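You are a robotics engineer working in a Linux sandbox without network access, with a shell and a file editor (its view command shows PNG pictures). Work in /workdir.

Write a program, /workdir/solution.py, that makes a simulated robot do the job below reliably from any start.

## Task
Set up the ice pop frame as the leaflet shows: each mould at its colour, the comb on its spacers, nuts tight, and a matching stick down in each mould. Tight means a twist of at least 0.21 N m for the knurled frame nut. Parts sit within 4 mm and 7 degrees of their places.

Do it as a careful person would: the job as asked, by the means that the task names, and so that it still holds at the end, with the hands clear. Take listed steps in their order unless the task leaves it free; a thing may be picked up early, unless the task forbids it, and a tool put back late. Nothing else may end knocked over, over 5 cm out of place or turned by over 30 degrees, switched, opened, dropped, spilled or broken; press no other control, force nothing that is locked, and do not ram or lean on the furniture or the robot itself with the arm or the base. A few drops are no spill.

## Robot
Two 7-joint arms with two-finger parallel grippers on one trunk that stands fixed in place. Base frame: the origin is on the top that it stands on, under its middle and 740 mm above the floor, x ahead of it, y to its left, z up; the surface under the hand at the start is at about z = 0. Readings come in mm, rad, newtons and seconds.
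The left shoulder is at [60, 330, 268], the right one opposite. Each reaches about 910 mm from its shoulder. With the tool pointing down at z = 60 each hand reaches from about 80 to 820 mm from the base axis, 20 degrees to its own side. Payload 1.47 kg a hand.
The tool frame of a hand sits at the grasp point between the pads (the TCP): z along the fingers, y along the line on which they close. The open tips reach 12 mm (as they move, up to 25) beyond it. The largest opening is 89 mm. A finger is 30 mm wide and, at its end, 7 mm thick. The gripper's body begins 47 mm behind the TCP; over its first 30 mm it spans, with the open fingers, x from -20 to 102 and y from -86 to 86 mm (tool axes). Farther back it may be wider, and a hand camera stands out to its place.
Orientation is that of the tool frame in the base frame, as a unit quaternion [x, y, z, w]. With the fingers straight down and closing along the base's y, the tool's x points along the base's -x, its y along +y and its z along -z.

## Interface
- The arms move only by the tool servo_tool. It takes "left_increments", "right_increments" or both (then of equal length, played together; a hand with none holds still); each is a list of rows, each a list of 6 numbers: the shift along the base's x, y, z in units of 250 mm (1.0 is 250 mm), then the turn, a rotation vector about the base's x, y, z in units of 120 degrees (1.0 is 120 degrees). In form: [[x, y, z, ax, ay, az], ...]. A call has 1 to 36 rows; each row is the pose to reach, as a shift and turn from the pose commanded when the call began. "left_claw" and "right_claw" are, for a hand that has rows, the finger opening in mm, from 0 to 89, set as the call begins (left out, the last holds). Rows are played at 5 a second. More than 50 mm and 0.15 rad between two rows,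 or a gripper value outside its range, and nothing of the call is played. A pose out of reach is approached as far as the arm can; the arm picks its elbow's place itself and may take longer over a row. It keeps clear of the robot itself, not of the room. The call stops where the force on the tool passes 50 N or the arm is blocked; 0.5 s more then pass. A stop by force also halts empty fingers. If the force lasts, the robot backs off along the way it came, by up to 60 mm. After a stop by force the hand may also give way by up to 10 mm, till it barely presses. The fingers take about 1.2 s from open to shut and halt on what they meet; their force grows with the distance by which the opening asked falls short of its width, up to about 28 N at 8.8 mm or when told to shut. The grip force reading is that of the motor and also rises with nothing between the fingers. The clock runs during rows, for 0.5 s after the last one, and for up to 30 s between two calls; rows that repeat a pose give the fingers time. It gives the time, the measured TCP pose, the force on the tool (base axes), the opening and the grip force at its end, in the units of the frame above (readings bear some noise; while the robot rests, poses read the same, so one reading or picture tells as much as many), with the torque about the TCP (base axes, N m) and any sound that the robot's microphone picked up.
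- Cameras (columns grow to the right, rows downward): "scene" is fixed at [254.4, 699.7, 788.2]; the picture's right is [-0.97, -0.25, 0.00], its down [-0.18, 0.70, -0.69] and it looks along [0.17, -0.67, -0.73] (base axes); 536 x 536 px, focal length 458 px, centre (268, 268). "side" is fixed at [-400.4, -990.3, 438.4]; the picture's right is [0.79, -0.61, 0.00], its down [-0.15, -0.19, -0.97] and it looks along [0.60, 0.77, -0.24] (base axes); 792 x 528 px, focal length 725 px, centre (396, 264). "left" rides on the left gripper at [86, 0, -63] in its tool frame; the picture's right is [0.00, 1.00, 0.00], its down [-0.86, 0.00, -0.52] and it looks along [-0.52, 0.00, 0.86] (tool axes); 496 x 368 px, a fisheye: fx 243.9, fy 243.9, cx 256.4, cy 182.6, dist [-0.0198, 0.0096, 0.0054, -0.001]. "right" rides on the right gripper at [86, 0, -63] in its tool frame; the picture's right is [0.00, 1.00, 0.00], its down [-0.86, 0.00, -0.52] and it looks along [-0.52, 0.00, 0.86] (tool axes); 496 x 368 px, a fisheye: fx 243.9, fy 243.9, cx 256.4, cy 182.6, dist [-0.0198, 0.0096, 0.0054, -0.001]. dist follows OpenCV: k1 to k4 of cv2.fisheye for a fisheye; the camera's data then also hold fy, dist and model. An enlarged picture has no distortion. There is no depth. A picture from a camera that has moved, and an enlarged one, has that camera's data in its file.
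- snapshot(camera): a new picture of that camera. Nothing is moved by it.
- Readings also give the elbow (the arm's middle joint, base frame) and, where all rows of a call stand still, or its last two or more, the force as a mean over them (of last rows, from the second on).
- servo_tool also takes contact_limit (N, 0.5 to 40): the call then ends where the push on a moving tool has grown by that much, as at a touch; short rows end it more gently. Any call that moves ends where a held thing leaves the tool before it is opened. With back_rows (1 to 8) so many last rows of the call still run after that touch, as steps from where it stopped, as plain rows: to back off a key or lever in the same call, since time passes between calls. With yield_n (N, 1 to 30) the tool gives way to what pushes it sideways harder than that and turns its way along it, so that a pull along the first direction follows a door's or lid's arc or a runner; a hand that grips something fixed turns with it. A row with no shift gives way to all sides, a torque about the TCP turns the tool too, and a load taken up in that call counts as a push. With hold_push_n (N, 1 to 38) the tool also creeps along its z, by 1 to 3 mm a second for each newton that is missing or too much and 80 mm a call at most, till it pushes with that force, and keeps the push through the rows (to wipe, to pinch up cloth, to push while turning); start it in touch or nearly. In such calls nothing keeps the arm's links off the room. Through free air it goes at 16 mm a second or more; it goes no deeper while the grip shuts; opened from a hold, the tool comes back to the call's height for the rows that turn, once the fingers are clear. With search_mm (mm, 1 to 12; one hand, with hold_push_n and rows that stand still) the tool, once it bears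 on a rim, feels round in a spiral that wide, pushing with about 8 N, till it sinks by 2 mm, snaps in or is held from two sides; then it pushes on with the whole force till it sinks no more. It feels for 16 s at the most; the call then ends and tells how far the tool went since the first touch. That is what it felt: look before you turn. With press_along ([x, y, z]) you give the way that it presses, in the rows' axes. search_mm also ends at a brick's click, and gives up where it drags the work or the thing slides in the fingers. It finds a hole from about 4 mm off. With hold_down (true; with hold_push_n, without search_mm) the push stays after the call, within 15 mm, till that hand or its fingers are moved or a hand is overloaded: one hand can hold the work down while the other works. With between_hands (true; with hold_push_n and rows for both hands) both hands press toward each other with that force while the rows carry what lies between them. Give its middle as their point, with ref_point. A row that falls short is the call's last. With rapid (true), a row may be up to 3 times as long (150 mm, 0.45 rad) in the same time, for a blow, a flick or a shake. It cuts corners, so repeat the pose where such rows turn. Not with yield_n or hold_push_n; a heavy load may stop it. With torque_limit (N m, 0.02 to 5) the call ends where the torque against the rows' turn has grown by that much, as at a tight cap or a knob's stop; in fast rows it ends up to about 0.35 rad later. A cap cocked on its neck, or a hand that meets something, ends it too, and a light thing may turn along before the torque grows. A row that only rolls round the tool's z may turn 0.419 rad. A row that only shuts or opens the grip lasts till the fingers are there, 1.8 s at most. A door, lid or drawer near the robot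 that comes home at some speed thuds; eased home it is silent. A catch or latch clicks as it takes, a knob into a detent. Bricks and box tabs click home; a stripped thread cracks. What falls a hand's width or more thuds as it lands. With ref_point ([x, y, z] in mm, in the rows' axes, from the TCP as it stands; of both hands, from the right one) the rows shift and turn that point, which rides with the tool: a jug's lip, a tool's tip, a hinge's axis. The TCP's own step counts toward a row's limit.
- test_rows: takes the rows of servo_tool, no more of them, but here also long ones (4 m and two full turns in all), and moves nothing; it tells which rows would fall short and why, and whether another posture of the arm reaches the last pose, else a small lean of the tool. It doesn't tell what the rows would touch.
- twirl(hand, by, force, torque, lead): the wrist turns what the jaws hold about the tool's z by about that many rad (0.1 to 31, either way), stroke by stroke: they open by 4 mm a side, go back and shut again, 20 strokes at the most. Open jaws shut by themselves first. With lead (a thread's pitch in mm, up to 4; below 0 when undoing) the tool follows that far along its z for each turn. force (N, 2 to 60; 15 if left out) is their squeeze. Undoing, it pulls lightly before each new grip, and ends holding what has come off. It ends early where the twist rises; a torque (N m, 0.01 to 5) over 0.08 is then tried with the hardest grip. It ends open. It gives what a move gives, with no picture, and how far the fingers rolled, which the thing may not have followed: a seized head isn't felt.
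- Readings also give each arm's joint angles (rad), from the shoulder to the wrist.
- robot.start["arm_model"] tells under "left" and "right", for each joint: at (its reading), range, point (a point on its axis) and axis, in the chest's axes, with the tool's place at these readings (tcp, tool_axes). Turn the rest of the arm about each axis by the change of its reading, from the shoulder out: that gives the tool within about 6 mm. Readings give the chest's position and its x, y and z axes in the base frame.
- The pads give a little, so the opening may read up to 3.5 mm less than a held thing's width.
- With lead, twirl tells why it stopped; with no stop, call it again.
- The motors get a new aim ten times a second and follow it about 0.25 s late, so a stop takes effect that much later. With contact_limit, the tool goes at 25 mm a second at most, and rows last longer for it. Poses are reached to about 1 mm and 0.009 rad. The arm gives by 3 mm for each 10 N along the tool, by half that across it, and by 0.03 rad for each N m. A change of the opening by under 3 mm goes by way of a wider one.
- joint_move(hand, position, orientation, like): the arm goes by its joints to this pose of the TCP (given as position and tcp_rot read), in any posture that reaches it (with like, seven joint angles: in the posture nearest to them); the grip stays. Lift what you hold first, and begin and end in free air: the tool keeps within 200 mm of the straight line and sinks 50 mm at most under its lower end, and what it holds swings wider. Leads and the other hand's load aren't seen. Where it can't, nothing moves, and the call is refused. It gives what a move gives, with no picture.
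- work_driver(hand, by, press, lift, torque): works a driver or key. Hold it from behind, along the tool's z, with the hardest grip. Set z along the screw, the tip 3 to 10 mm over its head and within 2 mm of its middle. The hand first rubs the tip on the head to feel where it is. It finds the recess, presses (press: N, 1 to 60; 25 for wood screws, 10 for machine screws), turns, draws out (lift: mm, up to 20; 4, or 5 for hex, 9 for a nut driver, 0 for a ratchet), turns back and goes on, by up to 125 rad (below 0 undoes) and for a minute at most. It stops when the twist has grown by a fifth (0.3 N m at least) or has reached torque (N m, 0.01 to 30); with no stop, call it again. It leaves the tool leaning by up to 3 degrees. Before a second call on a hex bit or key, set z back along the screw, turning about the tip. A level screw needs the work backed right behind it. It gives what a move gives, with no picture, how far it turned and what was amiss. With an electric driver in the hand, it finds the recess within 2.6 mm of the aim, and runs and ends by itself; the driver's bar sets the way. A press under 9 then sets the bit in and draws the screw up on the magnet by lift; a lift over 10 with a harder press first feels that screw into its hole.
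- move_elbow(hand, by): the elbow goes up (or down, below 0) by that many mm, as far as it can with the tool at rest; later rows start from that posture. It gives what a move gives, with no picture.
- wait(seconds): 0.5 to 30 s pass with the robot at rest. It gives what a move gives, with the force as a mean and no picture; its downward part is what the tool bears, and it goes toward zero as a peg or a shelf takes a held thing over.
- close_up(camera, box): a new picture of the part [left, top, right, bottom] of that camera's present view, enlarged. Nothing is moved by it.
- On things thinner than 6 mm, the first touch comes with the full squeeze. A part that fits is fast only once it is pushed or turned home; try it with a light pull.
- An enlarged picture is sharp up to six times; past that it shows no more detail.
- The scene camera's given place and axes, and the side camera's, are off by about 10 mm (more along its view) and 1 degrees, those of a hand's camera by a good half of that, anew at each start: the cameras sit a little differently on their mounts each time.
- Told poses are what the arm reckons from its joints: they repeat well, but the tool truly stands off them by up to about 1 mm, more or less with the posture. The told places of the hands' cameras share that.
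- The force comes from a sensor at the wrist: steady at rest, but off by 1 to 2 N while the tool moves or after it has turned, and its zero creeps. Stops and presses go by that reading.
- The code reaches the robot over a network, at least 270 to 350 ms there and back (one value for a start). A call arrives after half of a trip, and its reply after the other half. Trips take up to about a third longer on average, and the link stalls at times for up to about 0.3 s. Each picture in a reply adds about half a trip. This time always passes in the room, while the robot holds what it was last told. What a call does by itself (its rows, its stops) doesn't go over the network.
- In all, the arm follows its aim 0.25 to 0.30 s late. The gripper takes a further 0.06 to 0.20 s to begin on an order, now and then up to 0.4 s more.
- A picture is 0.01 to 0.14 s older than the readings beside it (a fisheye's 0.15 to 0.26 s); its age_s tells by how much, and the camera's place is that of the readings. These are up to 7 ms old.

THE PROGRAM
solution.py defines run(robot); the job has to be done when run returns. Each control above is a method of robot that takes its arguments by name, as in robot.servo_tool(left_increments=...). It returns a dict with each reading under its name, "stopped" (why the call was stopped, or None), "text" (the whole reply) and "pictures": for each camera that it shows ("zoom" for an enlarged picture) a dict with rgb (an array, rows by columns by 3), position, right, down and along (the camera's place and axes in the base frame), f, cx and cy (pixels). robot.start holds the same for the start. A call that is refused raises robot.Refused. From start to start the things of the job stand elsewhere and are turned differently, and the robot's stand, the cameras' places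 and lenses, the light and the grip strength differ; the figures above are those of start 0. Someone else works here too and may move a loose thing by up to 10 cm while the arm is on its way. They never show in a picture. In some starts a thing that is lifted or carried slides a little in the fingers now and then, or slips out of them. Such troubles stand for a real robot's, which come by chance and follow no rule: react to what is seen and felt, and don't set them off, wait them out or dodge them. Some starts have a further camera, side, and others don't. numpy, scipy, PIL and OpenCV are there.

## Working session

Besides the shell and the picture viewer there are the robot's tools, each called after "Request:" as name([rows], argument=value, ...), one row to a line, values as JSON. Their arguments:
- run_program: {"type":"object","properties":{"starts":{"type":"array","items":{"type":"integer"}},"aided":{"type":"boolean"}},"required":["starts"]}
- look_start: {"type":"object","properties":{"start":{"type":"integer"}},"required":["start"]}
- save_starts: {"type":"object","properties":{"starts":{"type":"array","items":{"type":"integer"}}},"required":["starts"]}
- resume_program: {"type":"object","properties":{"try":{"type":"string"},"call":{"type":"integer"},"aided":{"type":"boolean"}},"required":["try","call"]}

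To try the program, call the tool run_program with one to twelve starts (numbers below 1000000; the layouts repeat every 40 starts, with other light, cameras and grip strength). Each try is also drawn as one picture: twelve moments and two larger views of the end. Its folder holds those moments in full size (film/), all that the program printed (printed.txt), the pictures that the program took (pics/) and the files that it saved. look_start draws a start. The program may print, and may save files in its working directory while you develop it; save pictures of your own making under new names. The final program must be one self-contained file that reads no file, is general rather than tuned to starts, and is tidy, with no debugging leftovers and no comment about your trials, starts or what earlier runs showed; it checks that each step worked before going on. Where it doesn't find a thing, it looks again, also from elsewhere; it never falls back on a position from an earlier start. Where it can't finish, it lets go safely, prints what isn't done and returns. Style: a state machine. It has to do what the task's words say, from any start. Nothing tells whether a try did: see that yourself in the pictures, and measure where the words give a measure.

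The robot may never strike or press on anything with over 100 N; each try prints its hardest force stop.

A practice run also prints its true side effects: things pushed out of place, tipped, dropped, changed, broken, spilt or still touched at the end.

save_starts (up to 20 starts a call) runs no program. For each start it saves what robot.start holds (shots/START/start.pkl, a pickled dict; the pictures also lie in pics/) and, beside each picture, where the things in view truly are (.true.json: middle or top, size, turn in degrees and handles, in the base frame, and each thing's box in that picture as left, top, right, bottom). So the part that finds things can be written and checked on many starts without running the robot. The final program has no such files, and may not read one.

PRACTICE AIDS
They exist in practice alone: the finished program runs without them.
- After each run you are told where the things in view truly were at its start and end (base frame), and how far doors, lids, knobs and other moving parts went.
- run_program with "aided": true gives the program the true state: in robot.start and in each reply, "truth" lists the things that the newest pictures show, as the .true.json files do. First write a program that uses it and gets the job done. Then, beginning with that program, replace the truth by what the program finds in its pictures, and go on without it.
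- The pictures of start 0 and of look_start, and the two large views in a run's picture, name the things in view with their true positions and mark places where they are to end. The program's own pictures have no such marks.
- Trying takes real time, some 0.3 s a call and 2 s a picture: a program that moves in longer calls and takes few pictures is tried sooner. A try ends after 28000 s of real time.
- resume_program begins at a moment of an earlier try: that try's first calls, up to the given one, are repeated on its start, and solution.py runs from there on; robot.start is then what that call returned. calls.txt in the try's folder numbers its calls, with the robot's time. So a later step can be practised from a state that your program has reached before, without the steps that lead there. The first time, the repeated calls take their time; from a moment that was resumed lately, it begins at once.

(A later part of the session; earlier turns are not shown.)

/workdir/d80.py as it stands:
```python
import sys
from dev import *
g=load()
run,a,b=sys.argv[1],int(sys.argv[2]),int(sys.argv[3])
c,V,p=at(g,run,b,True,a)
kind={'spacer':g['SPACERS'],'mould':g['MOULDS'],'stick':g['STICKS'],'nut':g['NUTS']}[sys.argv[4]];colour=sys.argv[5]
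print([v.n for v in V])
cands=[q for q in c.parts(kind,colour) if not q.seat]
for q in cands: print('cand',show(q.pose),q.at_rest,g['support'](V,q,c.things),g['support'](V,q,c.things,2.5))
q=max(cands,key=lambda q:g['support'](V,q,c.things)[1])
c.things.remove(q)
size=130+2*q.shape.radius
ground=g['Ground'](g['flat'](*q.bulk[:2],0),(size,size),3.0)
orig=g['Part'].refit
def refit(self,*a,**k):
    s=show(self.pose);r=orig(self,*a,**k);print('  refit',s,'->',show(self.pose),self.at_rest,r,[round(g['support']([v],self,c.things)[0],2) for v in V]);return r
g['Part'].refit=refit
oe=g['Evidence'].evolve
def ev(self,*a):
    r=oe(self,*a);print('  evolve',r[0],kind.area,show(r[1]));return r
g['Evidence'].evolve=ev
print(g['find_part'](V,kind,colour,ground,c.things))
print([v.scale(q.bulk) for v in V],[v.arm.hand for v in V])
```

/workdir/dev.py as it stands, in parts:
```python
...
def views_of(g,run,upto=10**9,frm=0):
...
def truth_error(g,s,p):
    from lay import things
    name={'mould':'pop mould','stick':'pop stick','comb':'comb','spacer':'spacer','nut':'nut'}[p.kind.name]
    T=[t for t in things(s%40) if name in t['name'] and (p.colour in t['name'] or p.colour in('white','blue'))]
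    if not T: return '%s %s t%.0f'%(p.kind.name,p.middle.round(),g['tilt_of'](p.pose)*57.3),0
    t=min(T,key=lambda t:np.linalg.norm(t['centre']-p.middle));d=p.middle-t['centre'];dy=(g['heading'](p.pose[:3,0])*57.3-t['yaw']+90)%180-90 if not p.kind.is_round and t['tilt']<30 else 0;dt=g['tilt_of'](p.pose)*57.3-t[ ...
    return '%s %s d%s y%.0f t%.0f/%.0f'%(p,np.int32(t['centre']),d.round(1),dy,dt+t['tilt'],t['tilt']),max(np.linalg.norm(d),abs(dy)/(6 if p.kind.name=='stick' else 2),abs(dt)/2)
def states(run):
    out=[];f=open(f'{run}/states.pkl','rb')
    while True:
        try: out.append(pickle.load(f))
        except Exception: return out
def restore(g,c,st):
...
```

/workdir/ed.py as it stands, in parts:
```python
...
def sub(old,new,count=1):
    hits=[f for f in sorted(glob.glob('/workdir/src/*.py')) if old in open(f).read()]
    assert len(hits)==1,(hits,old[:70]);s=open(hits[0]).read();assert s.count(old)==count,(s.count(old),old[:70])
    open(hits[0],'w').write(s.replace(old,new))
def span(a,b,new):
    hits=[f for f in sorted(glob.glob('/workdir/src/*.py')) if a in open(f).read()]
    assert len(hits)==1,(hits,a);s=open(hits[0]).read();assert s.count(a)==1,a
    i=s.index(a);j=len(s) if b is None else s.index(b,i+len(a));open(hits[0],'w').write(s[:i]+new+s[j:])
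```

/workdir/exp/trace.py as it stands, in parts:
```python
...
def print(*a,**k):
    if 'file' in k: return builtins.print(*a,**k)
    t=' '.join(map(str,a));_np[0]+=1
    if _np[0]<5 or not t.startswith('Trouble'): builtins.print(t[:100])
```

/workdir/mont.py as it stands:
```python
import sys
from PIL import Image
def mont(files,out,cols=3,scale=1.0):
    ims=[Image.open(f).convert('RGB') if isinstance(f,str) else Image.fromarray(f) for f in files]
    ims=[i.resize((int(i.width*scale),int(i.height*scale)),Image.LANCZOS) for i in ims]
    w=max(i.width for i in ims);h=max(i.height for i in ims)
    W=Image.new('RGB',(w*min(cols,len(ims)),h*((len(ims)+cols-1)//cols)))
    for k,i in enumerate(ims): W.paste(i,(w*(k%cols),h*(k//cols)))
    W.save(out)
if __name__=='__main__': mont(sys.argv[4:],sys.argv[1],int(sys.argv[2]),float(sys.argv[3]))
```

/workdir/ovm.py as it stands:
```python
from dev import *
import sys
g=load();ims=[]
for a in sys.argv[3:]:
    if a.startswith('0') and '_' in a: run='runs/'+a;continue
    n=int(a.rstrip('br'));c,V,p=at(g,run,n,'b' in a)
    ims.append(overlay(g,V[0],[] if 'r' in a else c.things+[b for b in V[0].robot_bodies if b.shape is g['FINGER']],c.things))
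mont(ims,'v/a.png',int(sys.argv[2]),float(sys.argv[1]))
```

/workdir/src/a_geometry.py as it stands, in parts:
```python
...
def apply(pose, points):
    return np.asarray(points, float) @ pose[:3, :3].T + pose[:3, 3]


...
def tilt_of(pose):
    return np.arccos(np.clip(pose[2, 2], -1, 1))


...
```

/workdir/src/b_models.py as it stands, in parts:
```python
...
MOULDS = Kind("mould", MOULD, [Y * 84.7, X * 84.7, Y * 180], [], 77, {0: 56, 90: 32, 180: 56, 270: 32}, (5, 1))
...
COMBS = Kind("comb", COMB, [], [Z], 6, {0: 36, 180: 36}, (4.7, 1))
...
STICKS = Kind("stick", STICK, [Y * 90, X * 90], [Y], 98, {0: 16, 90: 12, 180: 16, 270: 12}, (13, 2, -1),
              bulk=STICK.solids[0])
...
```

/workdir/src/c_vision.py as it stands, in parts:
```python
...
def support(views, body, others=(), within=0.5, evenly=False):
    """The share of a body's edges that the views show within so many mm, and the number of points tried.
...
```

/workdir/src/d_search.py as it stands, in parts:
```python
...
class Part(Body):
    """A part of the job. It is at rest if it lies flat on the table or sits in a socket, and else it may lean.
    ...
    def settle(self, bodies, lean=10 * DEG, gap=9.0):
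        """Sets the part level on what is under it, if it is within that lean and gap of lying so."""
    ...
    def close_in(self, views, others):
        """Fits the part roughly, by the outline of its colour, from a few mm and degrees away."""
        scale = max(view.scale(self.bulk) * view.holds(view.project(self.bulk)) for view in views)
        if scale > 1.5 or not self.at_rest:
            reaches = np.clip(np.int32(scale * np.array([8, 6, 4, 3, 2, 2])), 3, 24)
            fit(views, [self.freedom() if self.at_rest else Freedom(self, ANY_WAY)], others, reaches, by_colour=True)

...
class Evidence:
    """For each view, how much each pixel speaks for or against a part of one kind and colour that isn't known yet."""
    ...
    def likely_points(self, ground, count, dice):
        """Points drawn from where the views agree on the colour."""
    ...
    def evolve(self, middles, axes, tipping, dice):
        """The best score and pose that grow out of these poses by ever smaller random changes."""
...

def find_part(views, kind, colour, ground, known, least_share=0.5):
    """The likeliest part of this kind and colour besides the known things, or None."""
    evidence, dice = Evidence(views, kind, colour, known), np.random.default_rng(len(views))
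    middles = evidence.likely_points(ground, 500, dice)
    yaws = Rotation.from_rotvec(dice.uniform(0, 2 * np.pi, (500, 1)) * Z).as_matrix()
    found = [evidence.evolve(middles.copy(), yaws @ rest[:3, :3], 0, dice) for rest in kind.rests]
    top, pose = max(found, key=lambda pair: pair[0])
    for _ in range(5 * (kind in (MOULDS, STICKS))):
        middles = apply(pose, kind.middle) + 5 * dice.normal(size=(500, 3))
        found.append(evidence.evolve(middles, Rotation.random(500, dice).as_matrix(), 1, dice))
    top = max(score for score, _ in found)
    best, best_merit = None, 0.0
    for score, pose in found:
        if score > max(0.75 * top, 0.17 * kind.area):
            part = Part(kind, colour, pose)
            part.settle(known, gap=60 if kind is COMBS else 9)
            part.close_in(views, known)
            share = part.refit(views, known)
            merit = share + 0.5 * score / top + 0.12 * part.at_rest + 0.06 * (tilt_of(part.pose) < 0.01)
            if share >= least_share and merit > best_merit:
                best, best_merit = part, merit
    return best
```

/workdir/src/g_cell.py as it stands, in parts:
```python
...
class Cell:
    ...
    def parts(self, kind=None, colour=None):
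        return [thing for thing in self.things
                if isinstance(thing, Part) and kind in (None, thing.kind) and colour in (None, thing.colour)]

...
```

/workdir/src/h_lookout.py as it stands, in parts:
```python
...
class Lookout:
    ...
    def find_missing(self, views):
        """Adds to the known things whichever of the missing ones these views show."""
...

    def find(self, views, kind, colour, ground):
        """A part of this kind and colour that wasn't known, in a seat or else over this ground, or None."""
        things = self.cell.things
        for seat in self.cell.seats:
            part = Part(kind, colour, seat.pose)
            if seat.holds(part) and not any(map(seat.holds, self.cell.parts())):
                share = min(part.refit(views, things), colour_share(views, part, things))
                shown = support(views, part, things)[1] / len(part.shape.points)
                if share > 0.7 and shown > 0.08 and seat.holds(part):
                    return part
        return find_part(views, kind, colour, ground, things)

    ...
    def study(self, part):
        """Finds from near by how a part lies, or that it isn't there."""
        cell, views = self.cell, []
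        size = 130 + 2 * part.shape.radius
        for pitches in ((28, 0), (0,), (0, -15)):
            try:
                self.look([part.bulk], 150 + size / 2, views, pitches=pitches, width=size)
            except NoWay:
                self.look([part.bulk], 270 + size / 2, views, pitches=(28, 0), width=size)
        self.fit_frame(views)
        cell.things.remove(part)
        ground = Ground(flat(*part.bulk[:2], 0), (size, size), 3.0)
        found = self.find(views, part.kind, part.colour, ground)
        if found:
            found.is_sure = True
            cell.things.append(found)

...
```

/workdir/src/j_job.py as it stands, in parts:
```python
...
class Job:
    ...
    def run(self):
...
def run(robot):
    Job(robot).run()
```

```bash
cd /workdir && sed -i "s/r,\[round(g\['support'\](\[v\],self,c.things)\[0\],2) for v in V\])/round(r,2),[float(round(g['support'](V,self,c.things,w)[0],2)) for w in (0.5,1,1.5,2)])/" d80.py && python3 -W ignore d80.py runs/051_start437 262 270 spacer white; python3 -W ignore d80.py runs/051_start437 282 288 spacer white; python3 -W ignore d80.py runs/051_start416 272 279 mould pink;  python3 -W ignore d80.py runs/051_start416 291 298 mould pink; python3 -W ignore d80.py runs/051_start416 310 317 mould pink; python3 -W ignore d80.py runs/051_start416 78 86 mould orange; python3 ovm.py 0.5 3 051_start416 167 272 275 279 317 86
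```

```text
[262, 265, 270]
cand (176.6 -220.7 0.0 | 0.00 -0.00 -111.46) True (np.float64(0.33516483516483514), np.float64(364.0)) (np.float64(0.9862637362637361), np.float64(364.0))
  evolve 679.1051352864769 2002.4609606704344 (175.3 -219.7 3.5 | 0.00 0.00 -84.26)
  evolve 628.8125989669963 2002.4609606704344 (173.9 -231.4 12.0 | -88.68 90.00 0.00)
  refit (176.4 -220.5 0.0 | -0.00 -0.00 -84.26) -> (176.2 -220.0 0.0 | -0.00 -0.00 -84.26) True 0.36 [0.34, 0.63, 0.82, 0.96]
  refit (174.7 -231.8 10.0 | -84.42 90.00 0.00) -> (174.5 -232.0 10.0 | -84.79 90.00 0.00) True 0.31 [0.29, 0.44, 0.6, 0.65]
None
[np.float64(3.055943398494104), np.float64(3.0558975068469745), np.float64(3.0691459762727717)] ['left', 'left', 'left']
[282, 285, 288]
cand (176.6 -220.0 0.0 | 0.00 -0.00 45.27) True (np.float64(0.3419811320754716), np.float64(424.0000000000001)) (np.float64(0.9693396226415093), np.float64(424.0000000000001))
  evolve 758.3492651412105 2002.4609606704344 (177.1 -219.9 0.0 | 0.00 0.00 -10.91)
  evolve 801.288700396197 2002.4609606704344 (165.7 -225.6 11.3 | -37.75 90.00 0.00)
  refit (178.0 -220.1 -0.0 | 0.00 0.00 -10.91) -> (178.4 -220.0 -0.0 | 0.00 0.00 -10.91) True 0.43 [0.41, 0.78, 0.96, 0.96]
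  refit (171.7 -228.8 10.0 | -61.20 90.00 0.00) -> (171.8 -228.7 10.0 | -61.38 90.00 0.00) True 0.31 [0.29, 0.5, 0.62, 0.65]
None
[np.float64(3.045488561277305), np.float64(3.043566972380605), np.float64(3.0221718740080155)] ['left', 'left', 'left']
[272, 275, 279]
cand (316.6 224.1 8.0 | 0.00 0.00 90.53) True (np.float64(0.2858990944372573), np.float64(773.0000000000002)) (np.float64(0.7283311772315654), np.float64(773.0000000000002))
  evolve 7170.086075910438 14468.328927514685 (314.5 221.2 10.1 | 0.00 0.00 83.72)
  evolve 6308.314460494253 14468.328927514685 (361.1 235.3 58.4 | 0.00 84.70 -153.89)
  evolve 5631.994830398444 14468.328927514685 (271.0 209.2 67.0 | 84.70 0.00 106.49)
  evolve 5798.848413263595 14468.328927514685 (317.0 222.7 100.7 | 180.00 0.00 -71.33)
  evolve 7344.735903242867 14468.328927514685 (311.6 226.3 12.0 | 4.32 -5.72 90.46)
  evolve 7421.822823112352 14468.328927514685 (311.9 227.3 11.8 | 2.74 -7.42 90.61)
  evolve 7450.30255077915 14468.328927514685 (315.0 227.9 12.3 | 0.56 -7.95 88.13)
  evolve 7269.3679960039735 14468.328927514685 (310.6 225.0 10.2 | 3.68 -5.77 88.50)
  evolve 7391.418029241556 14468.328927514685 (314.7 228.3 13.5 | 1.04 -8.47 87.14)
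  refit (316.9 216.6 8.0 | 0.00 0.00 89.82) -> (317.1 216.5 8.0 | 0.00 -0.00 90.04) True 0.5 [0.48, 0.66, 0.77, 0.9]
  refit (364.2 241.5 50.7 | -18.91 68.04 -169.93) -> (364.5 241.9 50.6 | -18.28 68.35 -168.91) False 0.25 [0.23, 0.39, 0.5, 0.59]
  refit (274.0 214.8 87.5 | 109.51 2.36 98.92) -> (274.2 214.9 87.2 | 109.54 2.17 99.05) False 0.27 [0.25, 0.38, 0.5, 0.6]
  refit (317.3 220.0 98.4 | -178.68 0.49 -91.09) -> (318.1 219.8 98.1 | -179.69 0.98 -89.74) False 0.37 [0.35, 0.54, 0.72, 0.81]
  refit (316.9 216.6 8.0 | 0.00 0.00 89.82) -> (317.1 216.5 8.0 | 0.00 -0.00 90.04) True 0.5 [0.48, 0.66, 0.77, 0.9]
  refit (316.9 216.6 8.0 | 0.00 0.00 89.82) -> (317.1 216.5 8.0 | 0.00 -0.00 90.04) True 0.5 [0.48, 0.66, 0.77, 0.9]
  refit (316.9 216.6 8.0 | 0.00 0.00 89.82) -> (317.1 216.5 8.0 | 0.00 -0.00 90.04) True 0.5 [0.48, 0.66, 0.77, 0.9]
  refit (316.9 216.6 8.0 | 0.00 0.00 89.82) -> (317.1 216.5 8.0 | 0.00 -0.00 90.04) True 0.5 [0.48, 0.66, 0.77, 0.9]
  refit (316.9 216.6 8.0 | 0.00 0.00 89.82) -> (317.1 216.5 8.0 | 0.00 -0.00 90.04) True 0.5 [0.48, 0.66, 0.77, 0.9]
None
[np.float64(2.108138137869832), np.float64(2.103080334410045), np.float64(2.1031473448922977)] ['left', 'left', 'left']
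[291, 294, 298]
cand (316.5 227.0 8.0 | 0.00 0.00 91.81) True (np.float64(0.1733149931224209), np.float64(727.0)) (np.float64(0.6148555708390646), np.float64(727.0))
  evolve 6525.990514602443 14468.328927514685 (315.3 218.8 11.2 | 0.00 0.00 83.55)
  evolve 5204.63632247652 14468.328927514685 (278.0 223.5 57.9 | 0.00 84.70 2.10)
  evolve 5551.589148627734 14468.328927514685 (371.8 233.7 66.7 | 84.70 0.00 -75.98)
  evolve 5593.220364532524 14468.328927514685 (317.0 218.2 112.4 | 180.00 0.00 113.97)
  evolve 6761.38566978633 14468.328927514685 (310.6 223.3 12.1 | 5.33 -4.74 90.42)
  evolve 6786.096518842383 14468.328927514685 (318.1 228.7 11.3 | -1.40 10.55 -97.05)
  evolve 6707.621064291494 14468.328927514685 (311.2 223.1 11.1 | 5.27 -5.09 90.85)
  evolve 6706.789526576807 14468.328927514685 (309.4 228.1 14.5 | -13.09 9.47 -96.12)
  evolve 6723.182833906794 14468.328927514685 (301.9 224.6 13.4 | 11.16 -4.89 87.32)
  refit (316.8 216.7 8.0 | 0.00 0.00 89.64) -> (317.1 216.4 8.0 | 0.00 -0.00 89.88) True 0.46 [0.44, 0.72, 0.88, 0.94]
  refit (273.6 218.2 75.1 | 134.26 75.86 138.56) -> (273.8 218.0 74.8 | 129.91 75.36 134.27) False 0.25 [0.23, 0.33, 0.43, 0.5]
  refit (374.4 235.3 61.7 | 84.39 -2.75 -74.99) -> (374.6 234.8 61.0 | 84.00 -3.57 -75.41) False 0.28 [0.26, 0.45, 0.56, 0.65]
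  refit (324.6 218.7 117.6 | -175.17 2.90 113.14) -> (324.1 218.4 117.6 | -175.55 2.72 113.03) False 0.31 [0.29, 0.46, 0.6, 0.66]
  refit (316.8 216.7 8.0 | 0.00 0.00 89.64) -> (317.1 216.4 8.0 | 0.00 -0.00 89.88) True 0.46 [0.44, 0.72, 0.88, 0.94]
  refit (316.8 216.7 8.0 | 0.00 0.00 89.64) -> (317.1 216.4 8.0 | 0.00 -0.00 89.88) True 0.46 [0.44, 0.72, 0.88, 0.94]
  refit (316.8 216.7 8.0 | 0.00 0.00 89.64) -> (317.1 216.4 8.0 | 0.00 -0.00 89.88) True 0.46 [0.44, 0.72, 0.88, 0.94]
  refit (316.8 216.7 8.0 | 0.00 0.00 89.64) -> (317.1 216.4 8.0 | 0.00 -0.00 89.88) True 0.46 [0.44, 0.72, 0.88, 0.94]
  refit (316.8 216.7 8.0 | 0.00 0.00 89.64) -> (317.1 216.4 8.0 | 0.00 -0.00 89.88) True 0.46 [0.44, 0.72, 0.88, 0.94]
None
[np.float64(2.1052316744928676), np.float64(2.108627323355882), np.float64(2.1070135169207824)] ['left', 'left', 'left']
[310, 313, 317]
cand (316.6 226.8 8.0 | 0.00 0.00 92.35) True (np.float64(0.18844566712517197), np.float64(726.9999999999999)) (np.float64(0.6341127922971115), np.float64(726.9999999999999))
  evolve 6502.056522377593 14468.328927514685 (315.7 218.4 10.5 | 0.00 0.00 85.51)
  evolve 5231.033745290916 14468.328927514685 (278.3 224.9 57.5 | 0.00 84.70 -0.61)
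  evolve 5595.254779543617 14468.328927514685 (372.5 234.0 67.0 | 84.70 0.00 -75.50)
  evolve 5518.939095811191 14468.328927514685 (321.3 219.0 121.9 | 180.00 0.00 108.48)
  evolve 6595.972138300505 14468.328927514685 (324.1 222.7 11.4 | -5.82 -5.42 87.87)
  evolve 6702.744450100079 14468.328927514685 (303.4 229.0 16.3 | -19.22 8.72 -97.19)
  evolve 6700.944528571585 14468.328927514685 (304.9 223.6 12.5 | 8.63 -4.45 87.34)
  evolve 6652.006135711357 14468.328927514685 (322.5 224.1 10.9 | -4.27 -6.40 88.49)
  evolve 6696.581815935426 14468.328927514685 (306.8 228.6 14.9 | -15.49 8.72 -97.26)
  refit (316.5 216.4 8.0 | 0.00 0.00 89.18) -> (316.9 216.3 8.0 | 0.00 0.00 89.66) True 0.47 [0.45, 0.7, 0.88, 0.95]
  refit (273.4 218.2 74.8 | 132.56 75.74 136.69) -> (273.9 218.5 74.5 | 128.15 75.14 131.87) False 0.23 [0.21, 0.34, 0.45, 0.52]
  refit (373.3 238.7 61.0 | 83.70 -6.59 -71.04) -> (372.9 239.2 60.1 | 83.33 -6.63 -70.49) False 0.27 [0.25, 0.44, 0.56, 0.63]
  refit (320.6 218.7 121.7 | -179.83 4.68 111.78) -> (320.4 218.8 121.7 | -179.99 4.73 112.04) False 0.28 [0.26, 0.43, 0.56, 0.63]
  refit (316.5 216.4 8.0 | 0.00 0.00 89.18) -> (316.9 216.3 8.0 | 0.00 0.00 89.66) True 0.47 [0.45, 0.7, 0.88, 0.95]
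  refit (316.9 228.9 9.5 | 0.04 9.32 -90.47) -> (317.0 227.8 9.1 | 0.10 8.47 -89.90) False 0.92 [0.9, 0.94, 0.96, 0.98]
  refit (316.5 216.4 8.0 | 0.00 0.00 89.18) -> (316.9 216.3 8.0 | 0.00 0.00 89.66) True 0.47 [0.45, 0.7, 0.88, 0.95]
  refit (316.5 216.4 8.0 | 0.00 0.00 89.18) -> (316.9 216.3 8.0 | 0.00 0.00 89.66) True 0.47 [0.45, 0.7, 0.88, 0.95]
  refit (316.5 216.4 8.0 | 0.00 0.00 89.18) -> (316.9 216.3 8.0 | 0.00 0.00 89.66) True 0.47 [0.45, 0.7, 0.88, 0.95]
pink mould
[np.float64(2.103436660531379), np.float64(2.108401645323359), np.float64(2.108644692957874)] ['left', 'left', 'left']
[80, 83, 86]
cand (543.2 252.9 0.0 | 0.00 -0.00 -29.12) True (np.float64(0.9110429447852763), np.float64(325.9999999999999)) (np.float64(1.0000000000000007), np.float64(325.9999999999999))
cand (337.8 285.6 34.1 | 4.11 -31.30 89.26) False (np.float64(0.5641748942172073), np.float64(709.0)) (np.float64(0.9802538787023978), np.float64(709.0))
  evolve 5426.021320609798 14468.328927514685 (342.7 264.0 25.4 | 0.00 0.00 49.54)
  evolve 7768.091953122937 14468.328927514685 (393.9 264.7 57.9 | 0.00 84.70 -172.97)
  evolve 6347.232321048936 14468.328927514685 (299.2 272.5 58.7 | 84.70 0.00 85.84)
  evolve 5210.455480334332 14468.328927514685 (351.0 271.2 99.1 | -180.00 0.00 -116.52)
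  evolve 7929.445194500855 14468.328927514685 (393.4 260.7 71.4 | 120.22 73.75 -60.16)
  evolve 7955.247043102456 14468.328927514685 (394.4 265.5 64.0 | 95.76 79.77 -79.99)
  evolve 8034.193289830337 14468.328927514685 (391.8 258.5 78.1 | 125.69 59.98 -65.60)
  evolve 7935.629621520644 14468.328927514685 (388.2 259.1 75.3 | 152.61 69.13 -31.62)
  evolve 7939.545492058274 14468.328927514685 (394.1 264.7 62.0 | 67.99 74.60 -104.76)
  refit (396.3 262.8 69.4 | 99.56 73.31 -81.36) -> (396.0 263.3 69.2 | 100.70 74.63 -80.03) False 0.3 [0.28, 0.44, 0.55, 0.65]
  refit (292.3 276.7 68.7 | 93.39 -20.17 80.71) -> (292.1 277.1 68.6 | 93.52 -19.58 80.58) False 0.3 [0.28, 0.45, 0.6, 0.71]
  refit (396.3 262.9 70.2 | 121.39 70.16 -61.95) -> (396.5 263.4 69.5 | 120.04 68.83 -63.14) False 0.27 [0.25, 0.35, 0.48, 0.56]
  refit (396.5 262.9 69.4 | 102.70 72.96 -79.20) -> (396.6 263.5 69.0 | 102.18 74.63 -78.87) False 0.32 [0.3, 0.45, 0.57, 0.63]
  refit (396.3 266.1 69.0 | 91.04 60.58 -88.33) -> (396.4 267.4 69.0 | 91.20 60.40 -87.07) False 0.3 [0.28, 0.42, 0.53, 0.6]
  refit (396.4 262.8 70.4 | 121.45 69.94 -62.09) -> (396.4 262.8 71.0 | 120.41 67.74 -63.36) False 0.26 [0.24, 0.36, 0.49, 0.57]
  refit (396.3 266.1 69.0 | 90.84 60.63 -88.44) -> (396.4 267.4 68.8 | 90.36 60.10 -87.79) False 0.31 [0.29, 0.43, 0.53, 0.6]
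None
[np.float64(2.1015088267584594), np.float64(2.1009391675228826), np.float64(2.1066192950412335)] ['left', 'left', 'left']
```

View /workdir/v/a.png

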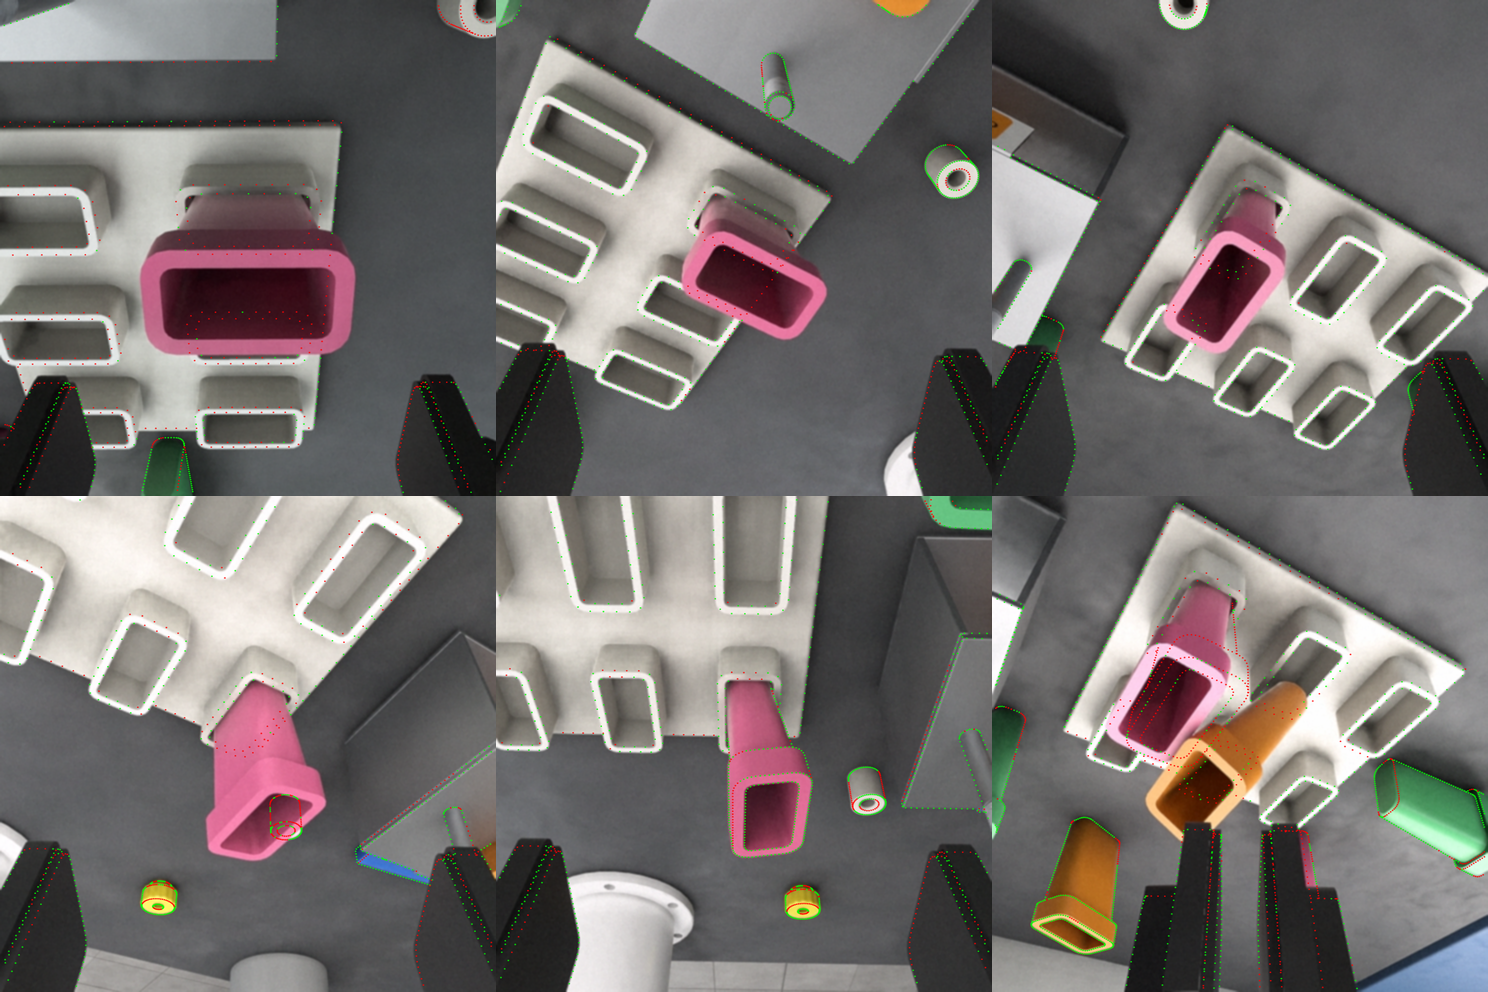

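```bash
cd /workdir && cat ed.py | head -30; python3 - <<'EOF'
from ed import *
span('def find_part(views, kind, colour, ground, known, least_share=0.5):',None,'''def likely_poses(views, kind, colour, ground, known, guesses):
    """Rough poses in which a part would account for its colour in the views, each with its share of the top score."""
    evidence, dice = Evidence(views, kind, colour, known), np.random.default_rng(len(views))
    middles = evidence.likely_points(ground, 500, dice)
    yaws = Rotation.from_rotvec(dice.uniform(0, 2 * np.pi, (500, 1)) * Z).as_matrix()
    found = [evidence.evolve(middles.copy(), yaws @ rest[:3, :3], 0, dice) for rest in kind.rests]
    pose = max(found, key=lambda pair: pair[0])[1]
    for _ in range(5 * (kind in (MOULDS, STICKS))):
        middles = apply(pose, kind.middle) + 5 * dice.normal(size=(500, 3))
        found.append(evidence.evolve(middles, Rotation.random(500, dice).as_matrix(), 1, dice))
    found += [(evidence.score(apply(guess, [kind.middle]), guess[None, :3, :3])[0], guess) for guess in guesses]
    top = max(score for score, _ in found)
    return [(score / top, pose) for score, pose in found if score > max(0.75 * top, 0.17 * kind.area)]


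def find_part(views, kind, colour, ground, known, least_share=0.48, guesses=()):
    """The likeliest part of this kind and colour besides the known things, or None.

    A mould or stick that doesn't fit well at rest is also tried leaning.
    """
    best, best_merit = None, 0.0
    for score, pose in likely_poses(views, kind, colour, ground, known, guesses):
        level, leaning = Part(kind, colour, pose), Part(kind, colour, pose)
        level.settle(known, gap=60 if kind is COMBS else 9)
        for part in (level, leaning):
            part.close_in(views, known)
            share = part.refit(views, known)
            merit = share + 0.5 * score + 0.12 * part.at_rest + 0.06 * (tilt_of(part.pose) < 0.01)
            if merit > best_merit and support(views, part, known, within=1)[0] >= least_share:
                best, best_merit = part, merit
            if share > 0.7 or not part.at_rest or kind not in (MOULDS, STICKS):
                break
    return best
''')
sub('''    def find(self, views, kind, colour, ground):''','''    def find(self, views, kind, colour, ground, guesses=()):''')
sub('''        return find_part(views, kind, colour, ground, things)''','''        return find_part(views, kind, colour, ground, things, guesses=guesses)''')
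sub('''        found = self.find(views, part.kind, part.colour, ground)''','''        found = self.find(views, part.kind, part.colour, ground, [part.pose])''')
EOF
tail -5 src/d_search.py; head -8 src/e_arm.py
sed -i "s/ground,c.things))/ground,c.things,guesses=[q.pose]))/; s/^print(g\['find_part'\](\(.*\)))$/r=g['find_part'](\1);print('RESULT',r and (show(r.pose),r.at_rest))/" d80.py
for a in "437 262 270 spacer white" "437 282 288 spacer white" "416 272 279 mould pink" "416 291 298 mould pink" "416 310 317 mould pink" "416 78 86 mould orange"; do python3 -W ignore d80.py runs/051_start$a | grep RESULT; done
```

```text
import glob
def sub(old,new,count=1):
    hits=[f for f in sorted(glob.glob('/workdir/src/*.py')) if old in open(f).read()]
    assert len(hits)==1,(hits,old[:70]);s=open(hits[0]).read();assert s.count(old)==count,(s.count(old),old[:70])
    open(hits[0],'w').write(s.replace(old,new))
def span(a,b,new):
    hits=[f for f in sorted(glob.glob('/workdir/src/*.py')) if a in open(f).read()]
    assert len(hits)==1,(hits,a);s=open(hits[0]).read();assert s.count(a)==1,a
    i=s.index(a);j=len(s) if b is None else s.index(b,i+len(a));open(hits[0],'w').write(s[:i]+new+s[j:])
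            if merit > best_merit and support(views, part, known, within=1)[0] >= least_share:
                best, best_merit = part, merit
            if share > 0.7 or not part.at_rest or kind not in (MOULDS, STICKS):
                break
    return best


# ---------------------------------------------------------------- the arms' kinematics

class Linkage:
    """One arm's joints: where they put the tool and the links, and which angles reach a pose."""

    def __init__(self, model, chest):
RESULT ('(176.2 -220.0 0.0 | -0.00 -0.00 -84.26)', np.True_)
RESULT ('(178.4 -220.0 -0.0 | 0.00 0.00 -10.91)', np.True_)
RESULT ('(317.3 226.9 9.0 | -0.17 -7.83 90.09)', False)
RESULT ('(317.2 227.9 9.3 | 0.14 8.50 -89.90)', False)
RESULT ('(317.0 227.8 9.1 | 0.10 8.47 -89.90)', False)
RESULT ('(338.4 285.9 34.4 | 3.46 -31.19 90.23)', False)
```

```bash
cd /workdir && nproc && cat > d81.py <<'EOF'
import sys,glob,time,os
os.environ['OMP_NUM_THREADS']='1'
from dev import *
from multiprocessing import Pool
def loadfrom(d):
    g={}
    for f in sorted(glob.glob(d+'/*.py')):
        if not f.split('/')[-1].startswith('z'): exec(compile(open(f).read(),f,'exec'),g)
    return g
def one(run):
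    cv2.setNumThreads(1)
    out=[run];s=int(run.split('start')[1])
    for d in ('/workdir/bak/src14','/workdir/src'):
        g=loadfrom(d);st=states(run)[0]
        c,V=views_of(g,run,st[0]);restore(g,c,st)
        c.things=[t for t in c.things if not isinstance(t,g['Part']) or t.kind is g['COMBS']]
        t=time.process_time();L=g['Lookout'](c);L.find_missing(V[:9]);t=time.process_time()-t
        bad=[(e[0]+(' rest' if p.at_rest else ' free')) for p in c.parts() for e in [truth_error(g,s,p)] if e[1]>4 or not p.at_rest]
        out.append('   %s cpu %.1f n %d %s'%(d[-5:],t,len(c.parts()),bad))
    return '\n'.join(out)
with Pool(int(sys.argv[1])) as P:
    for r in P.imap(one,sorted(sum([glob.glob('runs/%s_start*'%a) for a in sys.argv[2:]],[]))): print(r,flush=True)
EOF
timeout 560 python3 -W ignore d81.py 4 051 047 2>&1 | cut -c1-260
```

```text
2
runs/047_start403
   src14 cpu 18.7 n 17 []
   r/src cpu 19.6 n 17 []
runs/047_start405
   src14 cpu 20.2 n 17 []
   r/src cpu 21.2 n 17 []
runs/047_start406
   src14 cpu 21.5 n 17 ['green mould [387 249  37] d[-0.2  1.2  0.9] y0 t47/46 free']
   r/src cpu 22.3 n 17 ['green mould [387 249  37] d[-0.2  1.2  0.9] y0 t47/46 free']
runs/047_start411
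   src14 cpu 20.0 n 17 []
   r/src cpu 20.6 n 17 []
runs/047_start414
   src14 cpu 21.8 n 17 ['pink mould [217 225  50] d[-0.  -0.4  0.8] y1 t1/0 free']
   r/src cpu 20.6 n 17 ['pink mould [217 225  50] d[-0.  -0.4  0.8] y1 t1/0 free']
runs/047_start415
   src14 cpu 21.1 n 17 []
   r/src cpu 20.3 n 17 []
runs/047_start417
   src14 cpu 21.1 n 17 []
   r/src cpu 19.6 n 17 []
runs/047_start418
   src14 cpu 19.7 n 17 []
   r/src cpu 18.7 n 17 []
runs/047_start419
   src14 cpu 18.0 n 17 []
   r/src cpu 17.4 n 17 []
runs/047_start422
   src14 cpu 18.1 n 17 []
   r/src cpu 18.1 n 17 []
runs/047_start423
   src14 cpu 18.1 n 17 ['green mould [420 258  50] d[-1.3  1.3 14.6] y1 t8/0 free']
   r/src cpu 17.8 n 17 ['green mould [420 258  50] d[-1.3  1.3 14.6] y1 t8/0 free']
runs/047_start424
   src14 cpu 17.2 n 17 []
   r/src cpu 16.8 n 17 []
runs/051_start400
   src14 cpu 18.3 n 17 []
   r/src cpu 19.5 n 17 []
runs/051_start409
   src14 cpu 18.0 n 17 []
   r/src cpu 19.3 n 17 []
runs/051_start412
   src14 cpu 18.5 n 17 ['pink mould [306 169  44] d[ 0.2 -1.   0.4] y0 t37/37 free']
   r/src cpu 19.8 n 17 ['pink mould [306 169  44] d[ 0.2 -1.   0.4] y0 t37/37 free']
runs/051_start416
   src14 cpu 17.2 n 17 []
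   r/src cpu 18.2 n 17 []
runs/051_start429
   src14 cpu 18.9 n 17 []
   r/src cpu 18.0 n 17 []
runs/051_start431
   src14 cpu 19.3 n 17 []
   r/src cpu 19.3 n 17 []
runs/051_start434
   src14 cpu 19.4 n 17 []
   r/src cpu 18.8 n 17 []
runs/051_start437
   src14 cpu 19.0 n 17 []
   r/src cpu 19.3 n 17 []
runs/051_start455
   src14 cpu 19.2 n 17 []
   r/src cpu 19.9 n 17 []
runs/051_start467
   src14 cpu 19.4 n 17 []
   r/src cpu 20.0 n 17 []
runs/051_start473
   src14 cpu 20.2 n 17 []
   r/src cpu 21.2 n 17 []
runs/051_start485
   src14 cpu 19.6 n 17 []
   r/src cpu 20.5 n 17 []
```

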